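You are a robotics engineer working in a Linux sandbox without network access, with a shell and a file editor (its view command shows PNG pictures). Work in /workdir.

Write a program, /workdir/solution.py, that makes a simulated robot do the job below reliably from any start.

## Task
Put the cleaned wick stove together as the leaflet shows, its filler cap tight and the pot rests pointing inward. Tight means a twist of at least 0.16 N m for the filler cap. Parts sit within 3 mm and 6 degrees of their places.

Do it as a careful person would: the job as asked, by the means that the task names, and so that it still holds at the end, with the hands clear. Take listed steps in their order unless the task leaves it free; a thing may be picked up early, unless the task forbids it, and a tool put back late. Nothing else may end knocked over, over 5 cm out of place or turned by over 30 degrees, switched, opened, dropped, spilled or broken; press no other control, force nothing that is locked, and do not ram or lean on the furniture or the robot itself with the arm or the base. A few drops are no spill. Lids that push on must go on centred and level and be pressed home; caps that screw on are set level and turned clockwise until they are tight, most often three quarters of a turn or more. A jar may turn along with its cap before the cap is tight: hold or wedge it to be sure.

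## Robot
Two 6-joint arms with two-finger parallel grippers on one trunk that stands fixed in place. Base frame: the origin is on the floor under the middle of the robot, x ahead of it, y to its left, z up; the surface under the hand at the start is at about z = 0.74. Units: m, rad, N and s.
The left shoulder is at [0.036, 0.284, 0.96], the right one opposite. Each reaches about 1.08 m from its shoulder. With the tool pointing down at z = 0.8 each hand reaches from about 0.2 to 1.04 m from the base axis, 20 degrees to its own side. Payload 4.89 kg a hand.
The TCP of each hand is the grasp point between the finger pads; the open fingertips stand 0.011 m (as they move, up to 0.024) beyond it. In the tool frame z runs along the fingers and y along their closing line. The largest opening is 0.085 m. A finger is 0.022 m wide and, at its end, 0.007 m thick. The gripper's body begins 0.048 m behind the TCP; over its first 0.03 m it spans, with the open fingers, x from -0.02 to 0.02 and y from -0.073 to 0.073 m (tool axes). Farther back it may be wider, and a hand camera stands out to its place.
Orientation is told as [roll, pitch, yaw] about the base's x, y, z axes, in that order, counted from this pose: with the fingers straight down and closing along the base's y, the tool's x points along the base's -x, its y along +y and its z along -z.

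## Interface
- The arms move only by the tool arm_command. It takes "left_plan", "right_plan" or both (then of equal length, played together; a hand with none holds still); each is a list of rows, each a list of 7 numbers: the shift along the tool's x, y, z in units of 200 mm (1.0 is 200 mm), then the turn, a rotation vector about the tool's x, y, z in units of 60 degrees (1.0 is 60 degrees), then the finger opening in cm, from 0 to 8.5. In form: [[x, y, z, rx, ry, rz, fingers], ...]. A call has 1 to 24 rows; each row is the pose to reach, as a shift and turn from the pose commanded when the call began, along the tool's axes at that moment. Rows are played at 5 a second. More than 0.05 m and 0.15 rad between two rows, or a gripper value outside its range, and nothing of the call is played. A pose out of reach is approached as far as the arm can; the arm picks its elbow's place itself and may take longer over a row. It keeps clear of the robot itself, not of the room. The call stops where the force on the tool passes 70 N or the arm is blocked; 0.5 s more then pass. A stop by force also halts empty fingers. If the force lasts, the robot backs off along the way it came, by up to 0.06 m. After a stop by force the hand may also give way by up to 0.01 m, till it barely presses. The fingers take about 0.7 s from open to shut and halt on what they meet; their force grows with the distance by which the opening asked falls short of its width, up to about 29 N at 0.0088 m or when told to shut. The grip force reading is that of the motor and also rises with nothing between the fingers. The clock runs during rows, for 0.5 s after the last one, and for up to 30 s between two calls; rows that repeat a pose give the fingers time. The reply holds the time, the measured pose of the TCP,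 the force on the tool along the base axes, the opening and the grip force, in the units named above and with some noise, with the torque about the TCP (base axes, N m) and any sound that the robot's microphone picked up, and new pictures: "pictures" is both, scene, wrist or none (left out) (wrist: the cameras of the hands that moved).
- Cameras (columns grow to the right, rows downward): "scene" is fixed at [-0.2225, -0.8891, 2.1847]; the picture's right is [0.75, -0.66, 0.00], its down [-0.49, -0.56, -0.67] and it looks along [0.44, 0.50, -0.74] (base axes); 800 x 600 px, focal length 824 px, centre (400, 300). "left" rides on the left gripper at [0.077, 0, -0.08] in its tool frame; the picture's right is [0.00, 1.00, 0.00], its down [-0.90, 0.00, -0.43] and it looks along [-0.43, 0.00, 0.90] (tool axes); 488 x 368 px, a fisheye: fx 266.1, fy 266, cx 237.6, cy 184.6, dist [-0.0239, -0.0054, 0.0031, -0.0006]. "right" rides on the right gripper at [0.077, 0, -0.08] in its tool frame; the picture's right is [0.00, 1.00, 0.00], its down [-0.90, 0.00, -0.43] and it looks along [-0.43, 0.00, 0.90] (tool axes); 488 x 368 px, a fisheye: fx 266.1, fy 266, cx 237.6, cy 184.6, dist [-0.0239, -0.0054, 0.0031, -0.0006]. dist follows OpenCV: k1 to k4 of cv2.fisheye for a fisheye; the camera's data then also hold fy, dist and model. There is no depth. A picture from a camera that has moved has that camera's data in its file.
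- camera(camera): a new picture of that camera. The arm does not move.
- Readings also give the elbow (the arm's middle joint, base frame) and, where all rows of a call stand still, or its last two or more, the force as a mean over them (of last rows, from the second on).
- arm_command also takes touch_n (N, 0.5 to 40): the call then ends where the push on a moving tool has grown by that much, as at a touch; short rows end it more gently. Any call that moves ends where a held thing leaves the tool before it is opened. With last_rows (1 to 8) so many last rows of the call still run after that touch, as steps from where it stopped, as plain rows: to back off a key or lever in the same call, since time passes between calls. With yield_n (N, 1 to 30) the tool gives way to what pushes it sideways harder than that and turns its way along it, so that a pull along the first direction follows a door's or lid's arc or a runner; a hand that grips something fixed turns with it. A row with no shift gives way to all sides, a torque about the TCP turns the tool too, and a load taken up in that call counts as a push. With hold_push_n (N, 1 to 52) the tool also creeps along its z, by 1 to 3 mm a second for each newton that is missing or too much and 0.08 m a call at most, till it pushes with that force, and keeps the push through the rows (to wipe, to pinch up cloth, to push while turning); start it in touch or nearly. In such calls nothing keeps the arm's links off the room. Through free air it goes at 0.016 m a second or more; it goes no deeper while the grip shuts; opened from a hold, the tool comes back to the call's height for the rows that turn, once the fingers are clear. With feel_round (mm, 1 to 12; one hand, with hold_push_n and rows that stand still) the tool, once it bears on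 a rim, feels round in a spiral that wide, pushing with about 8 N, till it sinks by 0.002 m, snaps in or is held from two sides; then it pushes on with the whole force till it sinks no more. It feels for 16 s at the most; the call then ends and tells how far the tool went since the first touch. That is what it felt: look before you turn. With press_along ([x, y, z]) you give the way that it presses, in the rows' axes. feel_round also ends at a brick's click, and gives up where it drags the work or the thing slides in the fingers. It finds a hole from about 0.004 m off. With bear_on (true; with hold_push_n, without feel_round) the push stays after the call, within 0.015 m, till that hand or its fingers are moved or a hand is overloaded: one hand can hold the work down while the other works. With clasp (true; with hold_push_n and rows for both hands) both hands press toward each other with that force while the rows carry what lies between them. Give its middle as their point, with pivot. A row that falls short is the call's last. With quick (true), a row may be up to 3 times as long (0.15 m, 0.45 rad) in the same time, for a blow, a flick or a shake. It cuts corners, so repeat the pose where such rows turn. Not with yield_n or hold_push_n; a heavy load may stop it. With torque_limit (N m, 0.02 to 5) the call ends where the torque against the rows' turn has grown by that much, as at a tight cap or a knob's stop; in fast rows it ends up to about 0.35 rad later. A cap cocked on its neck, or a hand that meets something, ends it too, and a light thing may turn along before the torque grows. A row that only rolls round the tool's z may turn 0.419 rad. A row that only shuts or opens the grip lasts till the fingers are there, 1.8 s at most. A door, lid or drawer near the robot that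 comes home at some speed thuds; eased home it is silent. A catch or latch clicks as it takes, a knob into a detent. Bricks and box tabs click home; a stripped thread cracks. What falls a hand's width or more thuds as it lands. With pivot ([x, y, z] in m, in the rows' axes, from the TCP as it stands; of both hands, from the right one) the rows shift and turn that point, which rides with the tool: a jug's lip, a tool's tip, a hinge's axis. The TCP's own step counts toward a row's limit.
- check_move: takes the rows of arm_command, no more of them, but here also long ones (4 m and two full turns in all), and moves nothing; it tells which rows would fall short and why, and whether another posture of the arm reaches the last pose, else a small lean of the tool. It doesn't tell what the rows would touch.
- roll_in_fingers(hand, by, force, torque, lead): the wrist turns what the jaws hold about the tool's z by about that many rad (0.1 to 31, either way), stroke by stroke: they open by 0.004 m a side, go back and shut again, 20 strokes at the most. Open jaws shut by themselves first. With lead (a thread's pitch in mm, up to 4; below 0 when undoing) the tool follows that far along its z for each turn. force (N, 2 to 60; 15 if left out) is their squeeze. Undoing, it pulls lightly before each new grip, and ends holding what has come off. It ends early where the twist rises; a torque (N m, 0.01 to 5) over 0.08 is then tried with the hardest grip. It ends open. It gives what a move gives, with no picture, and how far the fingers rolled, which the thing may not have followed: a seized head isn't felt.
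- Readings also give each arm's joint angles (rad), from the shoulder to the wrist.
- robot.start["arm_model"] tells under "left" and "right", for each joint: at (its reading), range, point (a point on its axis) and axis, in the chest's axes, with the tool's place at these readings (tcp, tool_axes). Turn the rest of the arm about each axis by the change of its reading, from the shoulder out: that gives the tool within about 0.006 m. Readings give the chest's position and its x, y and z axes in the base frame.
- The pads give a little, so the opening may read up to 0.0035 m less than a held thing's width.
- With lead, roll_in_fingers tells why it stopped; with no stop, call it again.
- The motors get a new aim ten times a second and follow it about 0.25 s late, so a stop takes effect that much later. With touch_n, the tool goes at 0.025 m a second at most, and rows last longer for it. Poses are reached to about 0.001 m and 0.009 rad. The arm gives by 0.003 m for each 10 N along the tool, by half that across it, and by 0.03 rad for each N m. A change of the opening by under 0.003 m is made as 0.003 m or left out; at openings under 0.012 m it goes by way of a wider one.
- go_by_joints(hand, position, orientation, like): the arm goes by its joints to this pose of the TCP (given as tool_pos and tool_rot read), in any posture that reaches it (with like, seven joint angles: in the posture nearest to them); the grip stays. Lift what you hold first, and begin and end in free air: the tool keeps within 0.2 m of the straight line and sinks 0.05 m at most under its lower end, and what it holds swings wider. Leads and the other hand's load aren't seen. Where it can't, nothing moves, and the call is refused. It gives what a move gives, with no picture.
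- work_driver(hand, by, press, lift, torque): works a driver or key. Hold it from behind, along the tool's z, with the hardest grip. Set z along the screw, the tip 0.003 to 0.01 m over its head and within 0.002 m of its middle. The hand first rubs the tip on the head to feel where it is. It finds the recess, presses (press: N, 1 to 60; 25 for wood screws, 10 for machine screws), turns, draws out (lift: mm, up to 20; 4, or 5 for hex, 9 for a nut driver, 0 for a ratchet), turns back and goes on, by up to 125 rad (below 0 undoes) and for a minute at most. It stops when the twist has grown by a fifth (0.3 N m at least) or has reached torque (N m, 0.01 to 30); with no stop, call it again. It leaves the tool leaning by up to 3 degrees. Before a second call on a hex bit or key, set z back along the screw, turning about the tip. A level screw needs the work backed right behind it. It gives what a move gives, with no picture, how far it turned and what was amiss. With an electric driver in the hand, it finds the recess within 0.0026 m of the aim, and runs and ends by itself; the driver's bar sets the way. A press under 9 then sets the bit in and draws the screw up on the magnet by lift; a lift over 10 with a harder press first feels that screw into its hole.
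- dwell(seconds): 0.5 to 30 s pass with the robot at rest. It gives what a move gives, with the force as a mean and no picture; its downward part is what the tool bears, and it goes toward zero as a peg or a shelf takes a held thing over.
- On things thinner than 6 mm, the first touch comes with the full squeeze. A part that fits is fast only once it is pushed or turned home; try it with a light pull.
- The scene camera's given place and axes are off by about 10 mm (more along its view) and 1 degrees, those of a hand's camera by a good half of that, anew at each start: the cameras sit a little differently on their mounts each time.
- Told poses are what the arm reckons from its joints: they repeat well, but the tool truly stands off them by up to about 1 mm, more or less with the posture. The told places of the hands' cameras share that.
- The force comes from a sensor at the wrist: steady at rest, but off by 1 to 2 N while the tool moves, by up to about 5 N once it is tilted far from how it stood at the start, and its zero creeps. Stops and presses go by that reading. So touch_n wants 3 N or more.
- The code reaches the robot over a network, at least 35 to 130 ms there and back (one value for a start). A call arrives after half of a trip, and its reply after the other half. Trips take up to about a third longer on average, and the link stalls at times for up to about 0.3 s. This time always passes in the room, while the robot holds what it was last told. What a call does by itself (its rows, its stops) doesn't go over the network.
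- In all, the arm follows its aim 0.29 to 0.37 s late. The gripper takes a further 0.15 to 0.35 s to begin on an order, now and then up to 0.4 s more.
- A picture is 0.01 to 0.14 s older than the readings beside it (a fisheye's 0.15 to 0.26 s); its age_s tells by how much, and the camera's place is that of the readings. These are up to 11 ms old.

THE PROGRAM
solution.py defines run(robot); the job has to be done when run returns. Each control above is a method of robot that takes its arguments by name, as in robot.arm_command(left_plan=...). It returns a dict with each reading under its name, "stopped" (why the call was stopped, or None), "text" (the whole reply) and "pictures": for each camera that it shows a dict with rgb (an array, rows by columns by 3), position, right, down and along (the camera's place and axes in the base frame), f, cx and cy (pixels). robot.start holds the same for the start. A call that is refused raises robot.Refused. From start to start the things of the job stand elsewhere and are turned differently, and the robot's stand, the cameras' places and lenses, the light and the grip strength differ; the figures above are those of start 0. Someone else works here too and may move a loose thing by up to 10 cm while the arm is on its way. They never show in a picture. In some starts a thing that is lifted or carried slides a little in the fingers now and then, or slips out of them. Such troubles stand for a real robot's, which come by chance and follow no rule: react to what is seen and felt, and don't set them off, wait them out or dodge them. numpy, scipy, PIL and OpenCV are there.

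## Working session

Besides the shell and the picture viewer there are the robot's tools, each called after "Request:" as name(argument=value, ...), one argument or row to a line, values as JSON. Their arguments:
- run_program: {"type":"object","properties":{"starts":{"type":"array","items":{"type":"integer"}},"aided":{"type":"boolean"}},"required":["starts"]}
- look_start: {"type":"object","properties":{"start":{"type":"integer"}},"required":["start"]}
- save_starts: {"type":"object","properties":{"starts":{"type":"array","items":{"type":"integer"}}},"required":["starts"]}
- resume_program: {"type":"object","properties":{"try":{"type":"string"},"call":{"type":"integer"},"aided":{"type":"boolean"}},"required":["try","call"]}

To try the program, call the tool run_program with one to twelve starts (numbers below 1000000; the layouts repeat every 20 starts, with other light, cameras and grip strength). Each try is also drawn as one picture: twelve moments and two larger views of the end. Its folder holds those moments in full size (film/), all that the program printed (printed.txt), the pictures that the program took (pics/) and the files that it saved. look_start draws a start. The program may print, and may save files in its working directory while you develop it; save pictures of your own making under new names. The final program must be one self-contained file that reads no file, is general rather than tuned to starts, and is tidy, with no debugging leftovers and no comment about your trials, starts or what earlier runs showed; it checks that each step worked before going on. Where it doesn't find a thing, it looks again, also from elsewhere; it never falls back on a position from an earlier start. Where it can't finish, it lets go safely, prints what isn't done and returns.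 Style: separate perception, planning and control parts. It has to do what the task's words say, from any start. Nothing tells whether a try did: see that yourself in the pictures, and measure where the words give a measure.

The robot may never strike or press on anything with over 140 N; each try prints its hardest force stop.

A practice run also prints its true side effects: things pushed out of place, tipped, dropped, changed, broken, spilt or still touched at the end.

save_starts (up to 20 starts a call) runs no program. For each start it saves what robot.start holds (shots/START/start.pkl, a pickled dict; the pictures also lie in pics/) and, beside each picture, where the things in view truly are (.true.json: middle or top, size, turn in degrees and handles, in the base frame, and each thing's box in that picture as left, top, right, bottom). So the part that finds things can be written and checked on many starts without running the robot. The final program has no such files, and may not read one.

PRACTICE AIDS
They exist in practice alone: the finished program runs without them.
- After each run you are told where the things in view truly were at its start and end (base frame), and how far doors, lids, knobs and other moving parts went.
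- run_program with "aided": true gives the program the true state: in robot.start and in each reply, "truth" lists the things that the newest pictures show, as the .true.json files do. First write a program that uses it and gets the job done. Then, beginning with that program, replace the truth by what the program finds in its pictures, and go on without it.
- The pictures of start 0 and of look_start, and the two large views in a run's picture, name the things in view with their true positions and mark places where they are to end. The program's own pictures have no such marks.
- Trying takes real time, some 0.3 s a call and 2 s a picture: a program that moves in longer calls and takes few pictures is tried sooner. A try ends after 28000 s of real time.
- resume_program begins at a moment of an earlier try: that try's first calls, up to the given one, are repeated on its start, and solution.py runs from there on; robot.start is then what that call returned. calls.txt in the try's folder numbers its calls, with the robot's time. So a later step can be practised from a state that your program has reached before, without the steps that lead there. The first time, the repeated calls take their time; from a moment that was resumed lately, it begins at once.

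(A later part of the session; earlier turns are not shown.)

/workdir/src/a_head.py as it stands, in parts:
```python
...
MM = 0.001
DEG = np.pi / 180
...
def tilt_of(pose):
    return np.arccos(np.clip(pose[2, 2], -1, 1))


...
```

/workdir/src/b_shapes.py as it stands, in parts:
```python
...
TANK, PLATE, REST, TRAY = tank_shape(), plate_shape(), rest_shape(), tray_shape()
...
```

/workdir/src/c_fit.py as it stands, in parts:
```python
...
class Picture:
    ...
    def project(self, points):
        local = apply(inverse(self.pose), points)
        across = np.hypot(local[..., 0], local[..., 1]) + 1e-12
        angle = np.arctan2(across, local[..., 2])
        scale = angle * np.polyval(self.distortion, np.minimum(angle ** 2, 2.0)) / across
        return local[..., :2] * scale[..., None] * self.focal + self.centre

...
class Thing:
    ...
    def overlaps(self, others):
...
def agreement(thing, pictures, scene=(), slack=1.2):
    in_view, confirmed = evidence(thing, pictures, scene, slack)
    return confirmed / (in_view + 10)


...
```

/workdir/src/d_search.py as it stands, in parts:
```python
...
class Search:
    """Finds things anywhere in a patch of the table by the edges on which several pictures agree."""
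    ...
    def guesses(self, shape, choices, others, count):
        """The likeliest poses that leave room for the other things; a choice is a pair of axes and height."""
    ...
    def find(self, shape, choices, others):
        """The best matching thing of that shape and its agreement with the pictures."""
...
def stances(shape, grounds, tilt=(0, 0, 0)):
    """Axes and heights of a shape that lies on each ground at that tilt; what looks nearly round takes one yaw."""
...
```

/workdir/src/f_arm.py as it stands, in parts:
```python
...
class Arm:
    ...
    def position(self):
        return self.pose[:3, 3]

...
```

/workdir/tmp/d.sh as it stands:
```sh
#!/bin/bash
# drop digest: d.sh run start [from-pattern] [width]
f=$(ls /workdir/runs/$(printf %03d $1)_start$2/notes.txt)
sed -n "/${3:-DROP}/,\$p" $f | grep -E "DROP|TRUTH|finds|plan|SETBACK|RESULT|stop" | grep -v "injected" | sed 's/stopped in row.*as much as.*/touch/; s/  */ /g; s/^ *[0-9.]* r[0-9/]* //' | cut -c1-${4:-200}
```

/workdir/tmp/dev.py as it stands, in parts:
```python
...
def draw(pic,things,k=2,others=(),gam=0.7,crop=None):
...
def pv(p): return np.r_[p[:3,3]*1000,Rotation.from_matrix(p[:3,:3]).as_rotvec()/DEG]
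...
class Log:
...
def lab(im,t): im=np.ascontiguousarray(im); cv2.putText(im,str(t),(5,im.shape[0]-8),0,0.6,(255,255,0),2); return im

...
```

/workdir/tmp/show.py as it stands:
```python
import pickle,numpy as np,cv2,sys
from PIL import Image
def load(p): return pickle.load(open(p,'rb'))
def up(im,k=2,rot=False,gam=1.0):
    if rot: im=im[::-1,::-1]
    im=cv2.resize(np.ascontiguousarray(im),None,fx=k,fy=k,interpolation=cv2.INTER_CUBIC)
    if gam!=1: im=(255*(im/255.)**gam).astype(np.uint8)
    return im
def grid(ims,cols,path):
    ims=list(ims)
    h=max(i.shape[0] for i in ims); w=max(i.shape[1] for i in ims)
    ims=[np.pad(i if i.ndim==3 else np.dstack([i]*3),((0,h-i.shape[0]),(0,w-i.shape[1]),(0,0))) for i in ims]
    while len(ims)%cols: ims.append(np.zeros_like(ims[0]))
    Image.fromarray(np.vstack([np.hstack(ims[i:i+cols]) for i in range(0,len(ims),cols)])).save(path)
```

```bash
cd /workdir/tmp && cat dev.py ed.py && python3 t_fall.py 22 48,50,51,53,55 2>&1 | grep "pot rest"
```

```text
import os; os.environ['OMP_NUM_THREADS']='1'; os.environ['OPENBLAS_NUM_THREADS']='1'
import sys,glob; sys.path.insert(0,'/workdir/tmp')
from show import *
for _f in sorted(glob.glob('/workdir/src/[a-x]_*.py')): exec(compile(open(_f).read(),_f,'exec'),globals())
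np.set_printoptions(precision=2,suppress=True,linewidth=160)
def toolpose(pos,rot): return frame(pos,Rotation.from_euler('xyz',rot).as_matrix()@np.diag([-1.,1,-1]))
def draw(pic,things,k=2,others=(),gam=0.7,crop=None):
    im=cv2.resize(pic.colour,None,fx=k,fy=k,interpolation=cv2.INTER_CUBIC); im=(255*np.clip(im,0,1)**(2*gam)).astype(np.uint8); allp=[]
    for t in things:
        m=EdgeMatch(t,pic,list(things)+list(others),1.5); allp.append(m.pixels)
        for p,g,w in zip(m.pixels,m.gaps,m.weights):
            q=(p+0.5)*k-0.5; good=w>0.4 and abs(g)<1
            cv2.circle(im,(int(q[0]*16),int(q[1]*16)),16,(0,255,0) if good else (255,0,255),-1,cv2.LINE_AA,4)
    if crop and len(allp[0]):
        c=((allp[0].min(0)+allp[0].max(0))/2*k).astype(int); x=int(np.clip(c[0]-crop//2,0,max(0,im.shape[1]-crop))); y=int(np.clip(c[1]-crop//2,0,max(0,im.shape[0]-crop)))
        im=im[y:y+crop,x:x+crop]
    return np.ascontiguousarray(im[::-1,::-1])
def pv(p): return np.r_[p[:3,3]*1000,Rotation.from_matrix(p[:3,:3]).as_rotvec()/DEG]
SHAPES={s.name:s for s in (TANK,PLATE,REST,TRAY,SMALL,LARGE,SHIELD,SPREADER,CAP)}
class Log:
    def __init__(self,run,start=None):
        self.dir=glob.glob(f'/workdir/runs/{run:03d}_start{"*" if start is None else start}')[0]; self.L=load(self.dir+'/log.pkl')
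    def __len__(self): return len(self.L)
    def __getitem__(self,i):
        e=self.L[i]; M=Mount(); M.pose=e['mount']; d=dict(e['data'])
        if 'png' in e: d['rgb']=cv2.imdecode(e['png'],1)
        p=Picture(d,M,e['tool'],e['opening']); p.rgb=d['rgb']; p.e=e; p.i=i
        p.things=[Thing(SHAPES[t[0]],e['tool']@inverse(self.L[i+1]['tool'])@t[1] if t[2]=='arm' and i+1<len(self.L) else t[1]) for t in e.get('things',[])]
        p.held=next((th for th,t in zip(p.things,e.get('things',[])) if t[2]=='arm'),None); return p
logpics=Log
def lab(im,t): im=np.ascontiguousarray(im); cv2.putText(im,str(t),(5,im.shape[0]-8),0,0.6,(255,255,0),2); return im

def sheet(run,start,idx,k=1,cols=3,marks=True,path='/workdir/tmp/a.png'):
    L=Log(run,start); ims=[]
    for i in idx:
        p=L[i]; im=draw(p,p.things,k) if marks and p.things else up(p.rgb,k,True,0.75); ims.append(lab(im,f"{i} {p.e['tag'][-40:]}"))
    grid(ims,cols,path)
def sub(p,a,b):
    p='/workdir/src/'+p; s=open(p).read(); assert s.count(a)==1,(p,s.count(a),a); open(p,'w').write(s.replace(a,b))
def between(p,a,b,new):
    p='/workdir/src/'+p; s=open(p).read(); i=s.index(a); j=s.index(b,i) if b else len(s); open(p,'w').write(s[:i]+new+s[j:])
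48 139 pot rest 60 0.28 (0,222) 0.26 (11,136) 0.29 (12,92) 0.46*(90,4) 0.39 (87,24) 0.40 (93,337) 0.34 (175,63) 6s
50 181 pot rest 90 0.29 (0,217) 0.30 (13,43) 0.32 (12,214) 0.25 (94,47) 0.40*(90,4) 0.36 (89,147) 0.41 (172,259) 6s
50 215 pot rest 90 0.29 (0,198) 0.29 (13,222) 0.30 (11,224) 0.25 (92,17) 0.27 (92,38) 0.26 (91,323) 0.35 (173,292) 6s
51 166 pot rest 90 0.30 (0,175) 0.32 (12,188) 0.32 (12,181) 0.48*(90,3) 0.59*(92,3) 0.33 (92,231) 0.40 (174,205) 7s
51 172 pot rest 90 0.27 (0,96) 0.27 (12,270) 0.28 (13,273) 0.26 (90,323) 0.24 (89,274) 0.35 (91,427) 0.33 (172,370) 6s
53 119 pot rest 90 0.36 (0,249) 0.38 (11,148) 0.37 (14,248) 0.50*(91,4) 0.67*(89,3) 0.40 (92,307) 0.42 (174,44) 6s
53 138 pot rest 52 0.32 (0,548) 0.34 (14,547) 0.36 (13,559) 0.45 (96,444) 0.33 (89,547) 0.43 (91,540) 0.48 (173,516) 5s
55 128 pot rest 126 0.29*(0,10) 0.26 (11,69) 0.38 (13,334) 0.36 (90,69) 0.40 (86,25) 0.33 (92,182) 0.31 (179,61) 6s
55 163 pot rest 90 0.35 (0,267) 0.31 (12,302) 0.33 (12,255) 0.44 (90,22) 0.62*(91,4) 0.37 (91,255) 0.34 (179,253) 6s
55 169 pot rest 90 0.27 (0,216) 0.34 (11,352) 0.40 (13,353) 0.54 (97,349) 0.60*(88,8) 0.28 (94,242) 0.50 (168,346) 6s
```

```bash
cd /workdir/tmp && cat > v1.py <<'E'
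from dev import *
ims=[]
for s,i,c in ((50,215,(731,205,750)),(51,172,(529,215,747)),(53,138,None),(55,128,None)):
    L=Log(22,s)
    for k in (i-2,i-1,i):
        p=L[k]; tr=p.e['truth']; tr=tr['things'] if isinstance(tr,dict) else tr
        T=sorted([t for t in tr if t['name']=='pot rest' and t['centre'][2]<0.85],key=lambda t:-t['tilt'])
        if T and T[0]['tilt']: cc=np.array(T[0]['centre']); print(s,k,T[0]['centre'],T[0]['tilt'],T[0].get('yaw'),pv(p.tool)[:3])
        else: print(s,k,'unseen',pv(p.tool)[:3]); cc=np.array(c or (0,0,0))/1000
        q=p.project(cc); x,y=int(np.clip(q[0]-50,0,388)),int(np.clip(q[1]-50,0,268))
        im=cv2.resize(p.rgb[y:y+100,x:x+100],None,fx=3,fy=3,interpolation=cv2.INTER_CUBIC)[::-1,::-1]
        ims.append(lab((255*(im/255)**0.75).astype(np.uint8),f'{s} {k}'))
grid(ims,6,'/workdir/tmp/a.png')
E
python3 v1.py
```

```text
50 213 [0.731, 0.205, 0.751] 90 3.0 [ 719.   222.4 1050.2]
50 214 [0.731, 0.205, 0.751] 90 3.0 [ 711.5  313.7 1050.6]
50 215 [0.731, 0.205, 0.751] 90 3.0 [ 711.3  133.  1050. ]
51 170 [0.529, 0.215, 0.747] 90 39.0 [ 633.4  262.  1050. ]
51 171 [0.529, 0.215, 0.747] 90 39.0 [ 522.8  351.3 1050. ]
51 172 [0.529, 0.215, 0.747] 90 39.0 [ 521.7  171.4 1051.5]
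53 136 [0.671, 0.13, 0.762] 52 -12.0 [ 533.8   -7.7 1050.8]
53 137 [0.671, 0.13, 0.762] 52 -12.0 [ 423.7   81.2 1050.5]
53 138 [0.671, 0.13, 0.762] 52 -12.0 [ 424.4  -98.1 1050.2]
55 126 [0.785, 0.304, 0.757] 126 2.0 [ 720.3  356.6 1050.5]
55 127 [0.785, 0.304, 0.757] 126 2.0 [ 720.5  445.9 1051. ]
55 128 [0.785, 0.304, 0.757] 126 2.0 [ 719.7  265.8 1051.2]
```

View /workdir/tmp/a.png

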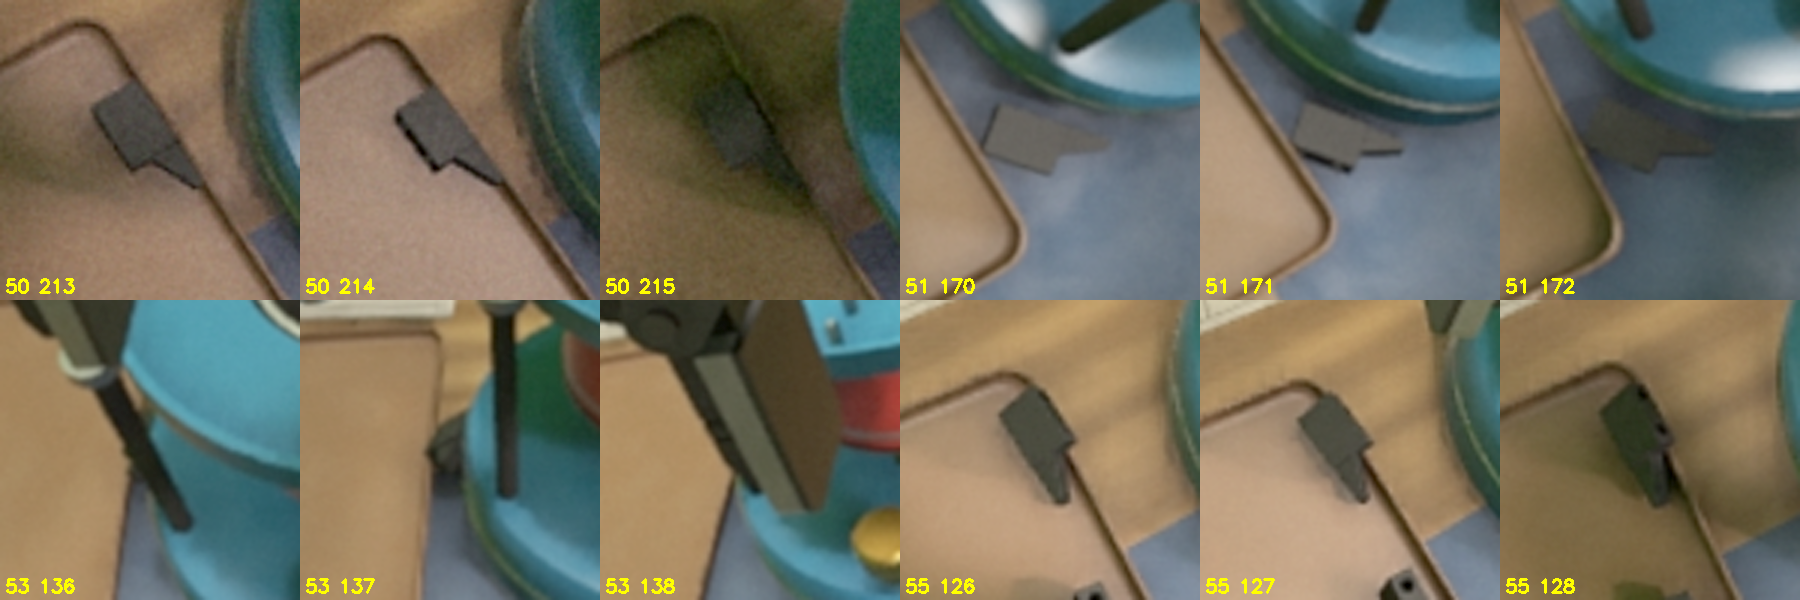

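```bash
cd /workdir/tmp && cat > v2.py <<'E'
from dev import *
import dev
def centre(t): o=t.outline; return (o.min(0)+o.max(0))/2
ims=[]
for s,i,c in ((50,215,(731,205,751)),(51,172,(529,215,747)),(55,128,(785,304,757)),(48,139,None)):
    L=Log(22,s); P=[L[k] for k in (i-2,i-1,i)]
    if c is None:
        tr=P[0].e['truth']; tr=tr['things'] if isinstance(tr,dict) else tr
        c=np.array(sorted([t for t in tr if t['name']=='pot rest'],key=lambda t:-t['tilt'])[0]['centre'])*1000
    c=np.array(c)*MM
    things=[t for t in P[-1].things if not (t.shape is REST and np.linalg.norm(t.position-c)<0.04)]; table=things[0].position[2]
    S=Search(P,c[:2]-0.04,c[:2]+0.04); best=None
    for tilt in [(a,0,0) for a in (-120,-90,-60,60,90,120)]:
        t,r=S.find(REST,stances(REST,[table+2*MM],tilt),[])
        print(s,tilt,pv(t.pose),'%.2f'%r,'%.2f'%agreement(t,P,things),'ov',[o.shape.name for o in things if t.overlaps([o])],'d',(centre(t)-c)*1000,'tilt %.0f'%(tilt_of(t.pose)/DEG))
        if not best or r>best[1]: best=t,r,tilt
    S2=Search(P,c[:2]-0.28,c[:2]+0.28); G=S2.guesses(REST,stances(REST,[table+2*MM],best[2]),[],60)
    print('  rank',[k for k,g in enumerate(G) if np.linalg.norm(centre(g)-c)<0.01])
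    for p in P: ims.append(draw(p,[best[0]],4,things,crop=300))
grid(ims,6,'/workdir/tmp/a.png')
E
python3 v2.py
```

```text
50 (-120, 0, 0) [740.8  216.91 760.74   0.42 152.08 -94.44] 0.37 0.34 ov ['tray'] d [21.85  0.25  3.97] tilt 116
50 (-90, 0, 0) [ 743.41  215.72  746.27   -2.46  125.58 -126.92] 0.49 0.44 ov ['tray'] d [24.79 -2.27 -4.59] tilt 89
50 (-60, 0, 0) [ 742.98  214.1   744.1     4.66 -100.43  148.13] 0.47 0.45 ov ['tray'] d [24.25 -2.97 -2.1 ] tilt 68
50 (60, 0, 0) [742.94 214.69 744.94  66.4    0.06   1.03] 0.50 0.45 ov ['tray'] d [ 0.3  -2.22 -0.86] tilt 66
50 (90, 0, 0) [740.96 218.58 752.64  91.53   1.31   4.28] 0.56 0.57 ov ['tray'] d [-0.39 -0.1   1.29] tilt 92
50 (120, 0, 0) [739.93 217.65 760.36 114.22   3.62   6.56] 0.42 0.40 ov ['tray'] d [-0.26  0.12  4.03] tilt 114
  rank [1]
51 (-120, 0, 0) [ 542.16  225.41  759.27 -120.62    3.08   -0.8 ] 0.26 0.09 ov ['tray'] d [ 2.06 21.63  5.64] tilt 121
51 (-90, 0, 0) [572.58 224.95 748.86 -95.83  -0.39   0.06] 0.36 0.13 ov ['tray'] d [31.62 22.89  0.54] tilt 96
51 (-60, 0, 0) [572.7  225.65 746.77 -68.87  -0.28  -0.54] 0.35 0.28 ov ['tray'] d [31.85 22.77  4.46] tilt 69
51 (60, 0, 0) [539.48 218.91 749.63  59.13  19.31  33.12] 0.30 0.25 ov ['stove tank'] d [ 13.65 -12.04   8.89] tilt 61
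51 (90, 0, 0) [528.8  232.6  748.86  85.65  29.42  27.92] 0.51 0.51 ov [] d [4.61 0.08 2.  ] tilt 89
51 (120, 0, 0) [530.06 230.54 757.24 114.47  40.99  23.61] 0.32 0.32 ov [] d [ 5.3  -0.4   3.74] tilt 120
  rank []
55 (-120, 0, 0) [ 797.27  292.8   764.18 -119.87   -4.05    1.34] 0.59 0.60 ov [] d [-0.17  0.05  0.69] tilt 120
55 (-90, 0, 0) [799.65 290.27 752.52 -93.74  -6.29   3.97] 0.42 0.43 ov [] d [ 1.4  -0.84 -5.37] tilt 94
55 (-60, 0, 0) [ 795.47  315.64  752.86   -2.56   90.   -152.15] 0.43 0.44 ov [] d [23.02  0.27  2.12] tilt 61
55 (60, 0, 0) [796.22 315.57 752.7   60.6    0.27  -1.99] 0.47 0.47 ov [] d [-0.8   0.24  2.08] tilt 61
55 (90, 0, 0) [797.66 316.29 753.19  86.05   0.32   0.45] 0.38 0.39 ov [] d [ 0.97 -0.72 -2.91] tilt 86
55 (120, 0, 0) [ 796.79  292.88  764.77    2.39 -154.81  -90.5 ] 0.45 0.47 ov [] d [23.11  0.2   1.39] tilt 119
  rank [0]
48 (-120, 0, 0) [682.17 315.06 762.46  -1.02 154.93 -90.54] 0.35 0.37 ov ['tray'] d [23.25 -0.27 -0.92] tilt 119
48 (-90, 0, 0) [ 682.37  316.61  751.97   -4.19  123.48 -129.88] 0.37 0.38 ov [] d [23.79 -0.36 -4.38] tilt 87
48 (-60, 0, 0) [682.44 315.24 751.26   1.62 -91.63 154.68] 0.49 0.49 ov [] d [23.5  -0.16  0.5 ] tilt 61
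48 (60, 0, 0) [682.71 315.26 751.43  61.38  -1.    -1.07] 0.58 0.58 ov [] d [-0.48 -0.15  0.66] tilt 61
48 (90, 0, 0) [682.77 316.42 752.76  90.24  -0.78  -0.05] 0.44 0.46 ov [] d [-0.24 -0.58 -4.3 ] tilt 90
48 (120, 0, 0) [682.21 315.35 763.01 117.77   0.4   -1.12] 0.44 0.45 ov ['tray'] d [-0.82 -0.16 -0.05] tilt 118
  rank [1]
```

View /workdir/tmp/a.png

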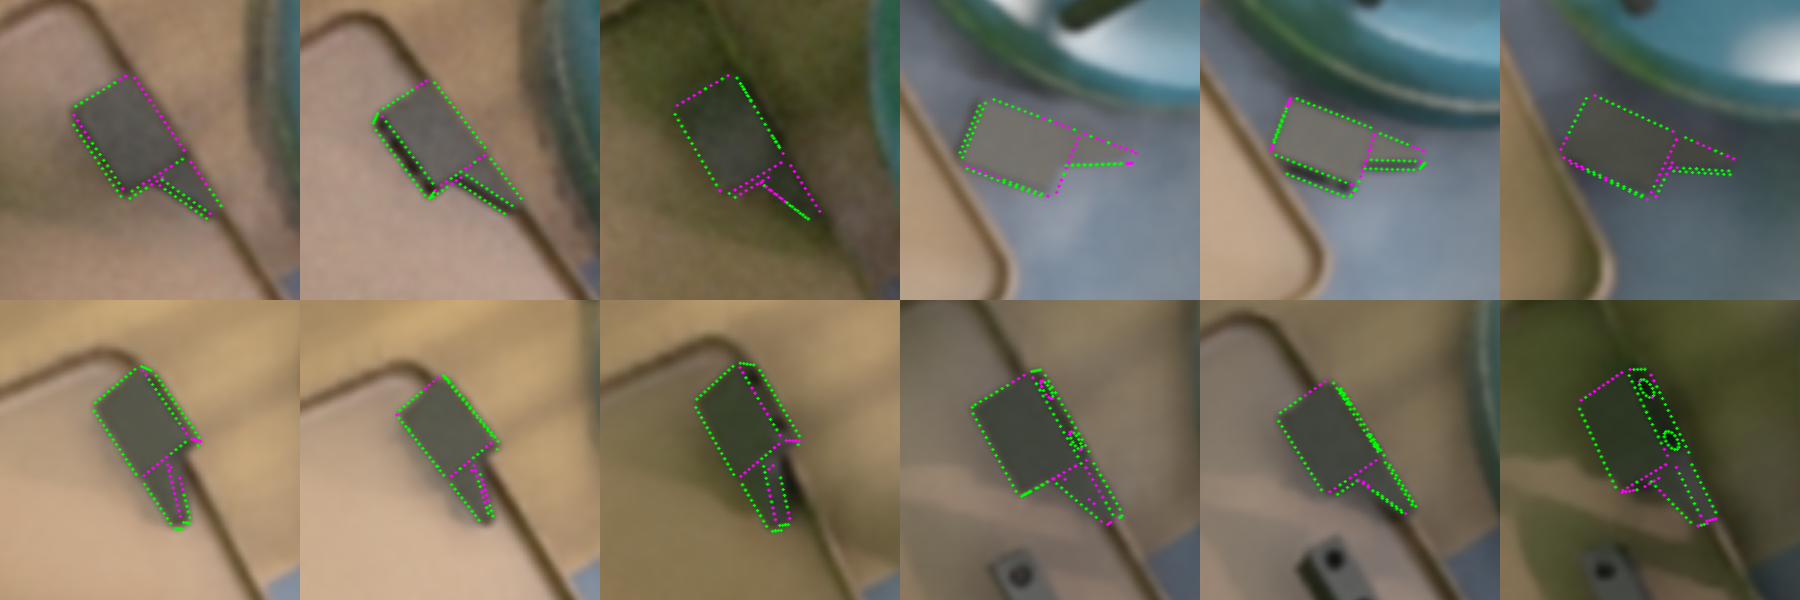

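```bash
cd /workdir/tmp && cat > v3.py <<'E'
from dev import *
def centre(t): o=t.outline; return (o.min(0)+o.max(0))/2
s,i,c=51,172,np.array((529,215,747))*MM
L=Log(22,s); P=[L[k] for k in (i-2,i-1,i)]
things=[t for t in P[-1].things if not (t.shape is REST and np.linalg.norm(t.position-c)<0.04)]; table=things[0].position[2]
for w in (0.06,0.1,0.15,0.28):
    S2=Search(P,c[:2]-w,c[:2]+w); G=S2.guesses(REST,stances(REST,[table+2*MM],(90,0,0)),things,60)
    print(w,'rank',[(k,np.round((centre(g)-c)*1000)) for k,g in enumerate(G) if np.linalg.norm(centre(g)-c)<0.015]); print([tuple(np.round(centre(g)[:2]*1000).astype(int).tolist()) for g in G[:16]])
E
python3 v3.py; grep -E "DROP|SETBACK|plan|TRUTH" ../runs/022_start51/notes.txt | grep -A14 "DROP pot" | cut -c1-200 | tail -22
```

```text
0.06 rank [(4, array([7., 0., 3.]))]
[(512, 254), (516, 246), (536, 256), (523, 240), (536, 215), (551, 243), (481, 178)]
0.1 rank [(3, array([ 5., -0.,  3.]))]
[(514, 256), (484, 298), (597, 267), (534, 215), (608, 292), (495, 294), (486, 320), (611, 278), (451, 301), (453, 278), (451, 296), (415, 297), (477, 175), (457, 152), (454, 173), (435, 235)]
0.15 rank [(10, array([7., 0., 3.]))]
[(649, 240), (629, 289), (512, 254), (516, 246), (536, 256), (610, 240), (523, 240), (482, 320), (482, 296), (656, 232), (536, 215), (653, 256), (480, 268), (551, 243), (599, 292), (496, 295)]
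0.28 rank [(28, array([ 5., -0.,  3.]))]
[(761, 293), (761, 314), (761, 350), (761, 332), (790, 448), (791, 503), (817, 244), (813, 267), (628, 288), (514, 256), (802, 385), (265, 242), (805, 232), (745, 307), (640, 307), (745, 316)]
1262.2 r1802/207 c565 p163 DROP pot rest h 0.09 tilt 38.00
1268.1 r1809/207 c568 p163 SETBACK injected drop
1279.3 r1825/207 c576 p166 TRUTH pot rest [0.537, 0.286, 0.757] tilt 0 yaw 1.0; [0.619, 0.288, 0.757] tilt 0 yaw 1.0; [0.665, 0.316, 0.751] tilt 90 yaw 14.0
1279.3 r1835/217 c576 p166 plan pot rest left [549.6 287.1 771.4   0.5   0.6   0.1] 1.07 False
1316.0 r1878/217 c589 p169 DROP pot rest h 0.08 tilt 38.00
1322.1 r1884/217 c592 p169 SETBACK injected drop
1333.7 r1901/218 c600 p172 TRUTH pot rest [0.529, 0.215, 0.747] tilt 90 yaw 39.0; [0.619, 0.288, 0.757] tilt 0 yaw 1.0; [0.665, 0.316, 0.751] tilt 90 yaw 14.0
1333.7 r1916/227 c600 p172 plan pot rest left [631.9 287.  779.5  -0.8   0.1   0.1] 2.01 False
1385.1 r1996/230 c624 p179 plan pot rest left [662.3 329.  765.2 -20.4 -25.  -74.2] 3.41 [ 410.6   87.   768.2   61.8   35.7 -107.1]
1451.2 r2075/230 c649 p185 TRUTH pot rest [0.529, 0.215, 0.747] tilt 90 yaw 39.0; [0.65, 0.044, 0.948] tilt 0 yaw -61.0; [0.418, 0.1, 0.753] tilt 0 yaw -31.0
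1451.2 r2083/238 c649 p185 plan pot rest left [428.8  95.5 766.2  -1.7   1.2 -30.9] 0.16 False
1519.3 r2170/240 c682 p196 TRUTH pot rest [0.529, 0.215, 0.747] tilt 90 yaw 39.0; [0.65, 0.044, 0.948] tilt 0 yaw -61.0; [0.651, 0.151, 0.948] tilt 0 yaw 59.0
1544.8 r2220/251 c691 p200 TRUTH pot rest [0.529, 0.215, 0.747] tilt 90 yaw 39.0; [0.65, 0.044, 0.948] tilt 0 yaw -61.0; [0.651, 0.151, 0.948] tilt 0 yaw 59.0
1544.8 r2231/261 c691 p200 SETBACK the pot rest isn't to be seen
1562.5 r2254/262 c697 p203 TRUTH pot rest [0.529, 0.215, 0.747] tilt 90 yaw 39.0; [0.65, 0.044, 0.948] tilt 0 yaw -61.0; [0.651, 0.151, 0.948] tilt 0 yaw 59.0
1585.0 r2291/269 c706 p207 TRUTH pot rest [0.529, 0.215, 0.747] tilt 90 yaw 39.0; [0.65, 0.044, 0.948] tilt 0 yaw -61.0; [0.651, 0.151, 0.948] tilt 0 yaw 59.0
1609.6 r2332/279 c715 p211 TRUTH pot rest [0.529, 0.215, 0.747] tilt 90 yaw 39.0; [0.65, 0.044, 0.948] tilt 0 yaw -61.0; [0.651, 0.151, 0.948] tilt 0 yaw 59.0
1609.6 r2343/290 c715 p211 SETBACK the pot rest isn't to be seen
1627.4 r2367/290 c721 p214 TRUTH pot rest [0.529, 0.215, 0.747] tilt 90 yaw 39.0; [0.65, 0.044, 0.948] tilt 0 yaw -61.0; [0.651, 0.151, 0.948] tilt 0 yaw 59.0
```

```bash
cd /workdir && tmp/d.sh 22 48 "DROP heat" 250 | sed -n '1,16p'; echo ----49; tmp/d.sh 22 49 "DROP small" 230 | sed -n '1,14p'; echo ----54;  tmp/d.sh 22 54 "DROP fill" 230 | sed -n '1,10p'
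```

```text
c338 p80 DROP heat shield h 0.14 tilt 10.00
c339 p80 stop right [ 681.6 -313.1 958. -3.4 9.5 0.2] w 22.00 F [ 0.6 0.6 -0.8] Tz 0.02 ['heard: thud']
c349 p83 TRUTH heat shield [0.695, -0.13, 0.809] tilt 90 yaw -143.0
c349 p83 finds heat shield [705.9 -99.5 737.6 -0. -0. -0. ] 0.16 [ 685.8 -111.7 755.8 11.2 9. -90.3] 0.15 [ 674.1 -100.9 801.1 39.6 74.2 -46.4] 0.35 [ 716.3 -159.7 808.2 -95.8 46.9 96.3] 0.66 [ 500.4 -145.9 820.7 -1.4 103.4 1.2] 0.22
c349 p83 plan heat shield right [ 668.6 -202.9 816.2 27.2 55.6 -47.2] 13.66 [362.7 38.7 813.5 31.3 54.2 -54.2]
c363 p86 stop right [362.5 38.7 813.3 31.5 54.4 -54.1] w 4.40 F [ 0.5 0.9 -2. ] Tz -0.01 touch
c372 p89 TRUTH heat shield [0.413, 0.111, 0.807] tilt 90 yaw -153.0
c372 p89 plan heat shield right [370.8 40.3 815.3 32.7 53.7 -56.4] 13.55 [402.3 57.4 813.6 15.7 58.6 -27.2]
c386 p92 stop right [402.6 56.8 812.4 15.9 58.9 -26.8] w 4.80 F [ 1.1 0.2 -1.4] Tz 0.02 touch
c394 p95 TRUTH heat shield [0.398, 0.13, 0.807] tilt 90 yaw -121.0
c394 p95 plan heat shield right [325.8 96.4 813.1 -76.2 20.2 131.7] 2.86 [388.5 199. 822. 0. -29.8 0. ]
c396 p95 stop right [ 302.9 105.2 1008.9 -63.8 5.9 119.2] w 22.40 F [-0.7 -0.1 1.2] Tz -0.02 ['right hand out of reach, approached as far as the arm can: row 5 (row 5: the arm would meet the other arm; short by 0.005 m and 0.105 rad)']
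c396 p95 SETBACK the right hand didn't get where it should: out of reach
c398 p95 stop right [ 303. 105.4 1008.9 -63.8 5.9 119.1] w 22.40 F [-0.9 0.1 1.2] Tz -0.02 ['right hand out of reach, approached as far as the arm can: row 1 (row 1: the arm would meet the other arm; short by 0.007 m and 0.0 rad)']
c405 p98 TRUTH heat shield [0.398, 0.13, 0.807] tilt 90 yaw -121.0
c405 p98 plan heat shield right [324.8 97.3 814.2 -76.3 20.2 131.8] 2.88 [388.4 199.9 822. 0. -30.2 0. ]
----49
c205 p41 DROP small burner sleeve h 0.16 tilt 25.00
c206 p41 stop right [ 574.2 -191.5 968.2 -1.2 -24.6 -0.4] w 75.10 F [-0.1 -2.1 -0.3] Tz 0.12 ['heard: thud']
c216 p44 TRUTH small burner sleeve [0.611, -0.194, 0.784] tilt 0 yaw 180.0
c216 p44 finds small burner sleeve [ 611.1 -194.5 745.6 -0. 0. -0. ] 0.64
c216 p44 plan small burner sleeve right [ 611.1 -194.5 813. -0. 0. -45. ] 4.18 False
c224 p46 SETBACK the fingers didn't get the small burner sleeve
c232 p49 TRUTH small burner sleeve [0.61, -0.196, 0.784] tilt 0 yaw 178.0
c232 p49 plan small burner sleeve right [ 611.3 -196.2 813.1 0.4 -0.1 135. ] 5.37 False
c240 p51 SETBACK the fingers didn't get the small burner sleeve
c249 p54 TRUTH small burner sleeve [0.61, -0.197, 0.784] tilt 0 yaw 176.0
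c249 p54 plan small burner sleeve right [ 611.5 -197.2 812.3 0.1 0.3 60. ] 5.62 False
c256 p56 stop right [ 611.4 -196.6 836.2 -0.1 -0.4 59.9] w 75.60 F [0.3 0.4 1.2] Tz -0.02 touch
c256 p56 SETBACK something is in the way to the small burner sleeve
c264 p59 TRUTH small burner sleeve [0.611, -0.197, 0.784] tilt 0 yaw 176.0
----54
c57 p23 DROP filler cap h 0.07 tilt 40.00
c68 p26 TRUTH filler cap [0.503, -0.277, 0.752] tilt 180 yaw 151.0
c68 p26 finds filler cap [ 502.9 -276.5 737.5 0. -0. -0. ] 0.63
c68 p26 plan filler cap right [ 502.9 -276.5 761.9 0. -0. -0. ] 5.90 False
c75 p28 stop right [ 506.8 -276.9 768.9 0.1 0.3 -0.4] w 50.00 F [ 0.1 -0.5 2. ] Tz 0.02 touch
c75 p28 SETBACK something is in the way to the filler cap
c83 p31 TRUTH filler cap [0.503, -0.277, 0.752] tilt 180 yaw 151.0
c83 p31 plan filler cap left [ 502.9 -277.3 761.9 0.4 0. 180. ] 6.14 False
c90 p33 SETBACK the filler cap isn't where it was
c100 p36 TRUTH filler cap [0.503, -0.277, 0.752] tilt 180 yaw 151.0
```

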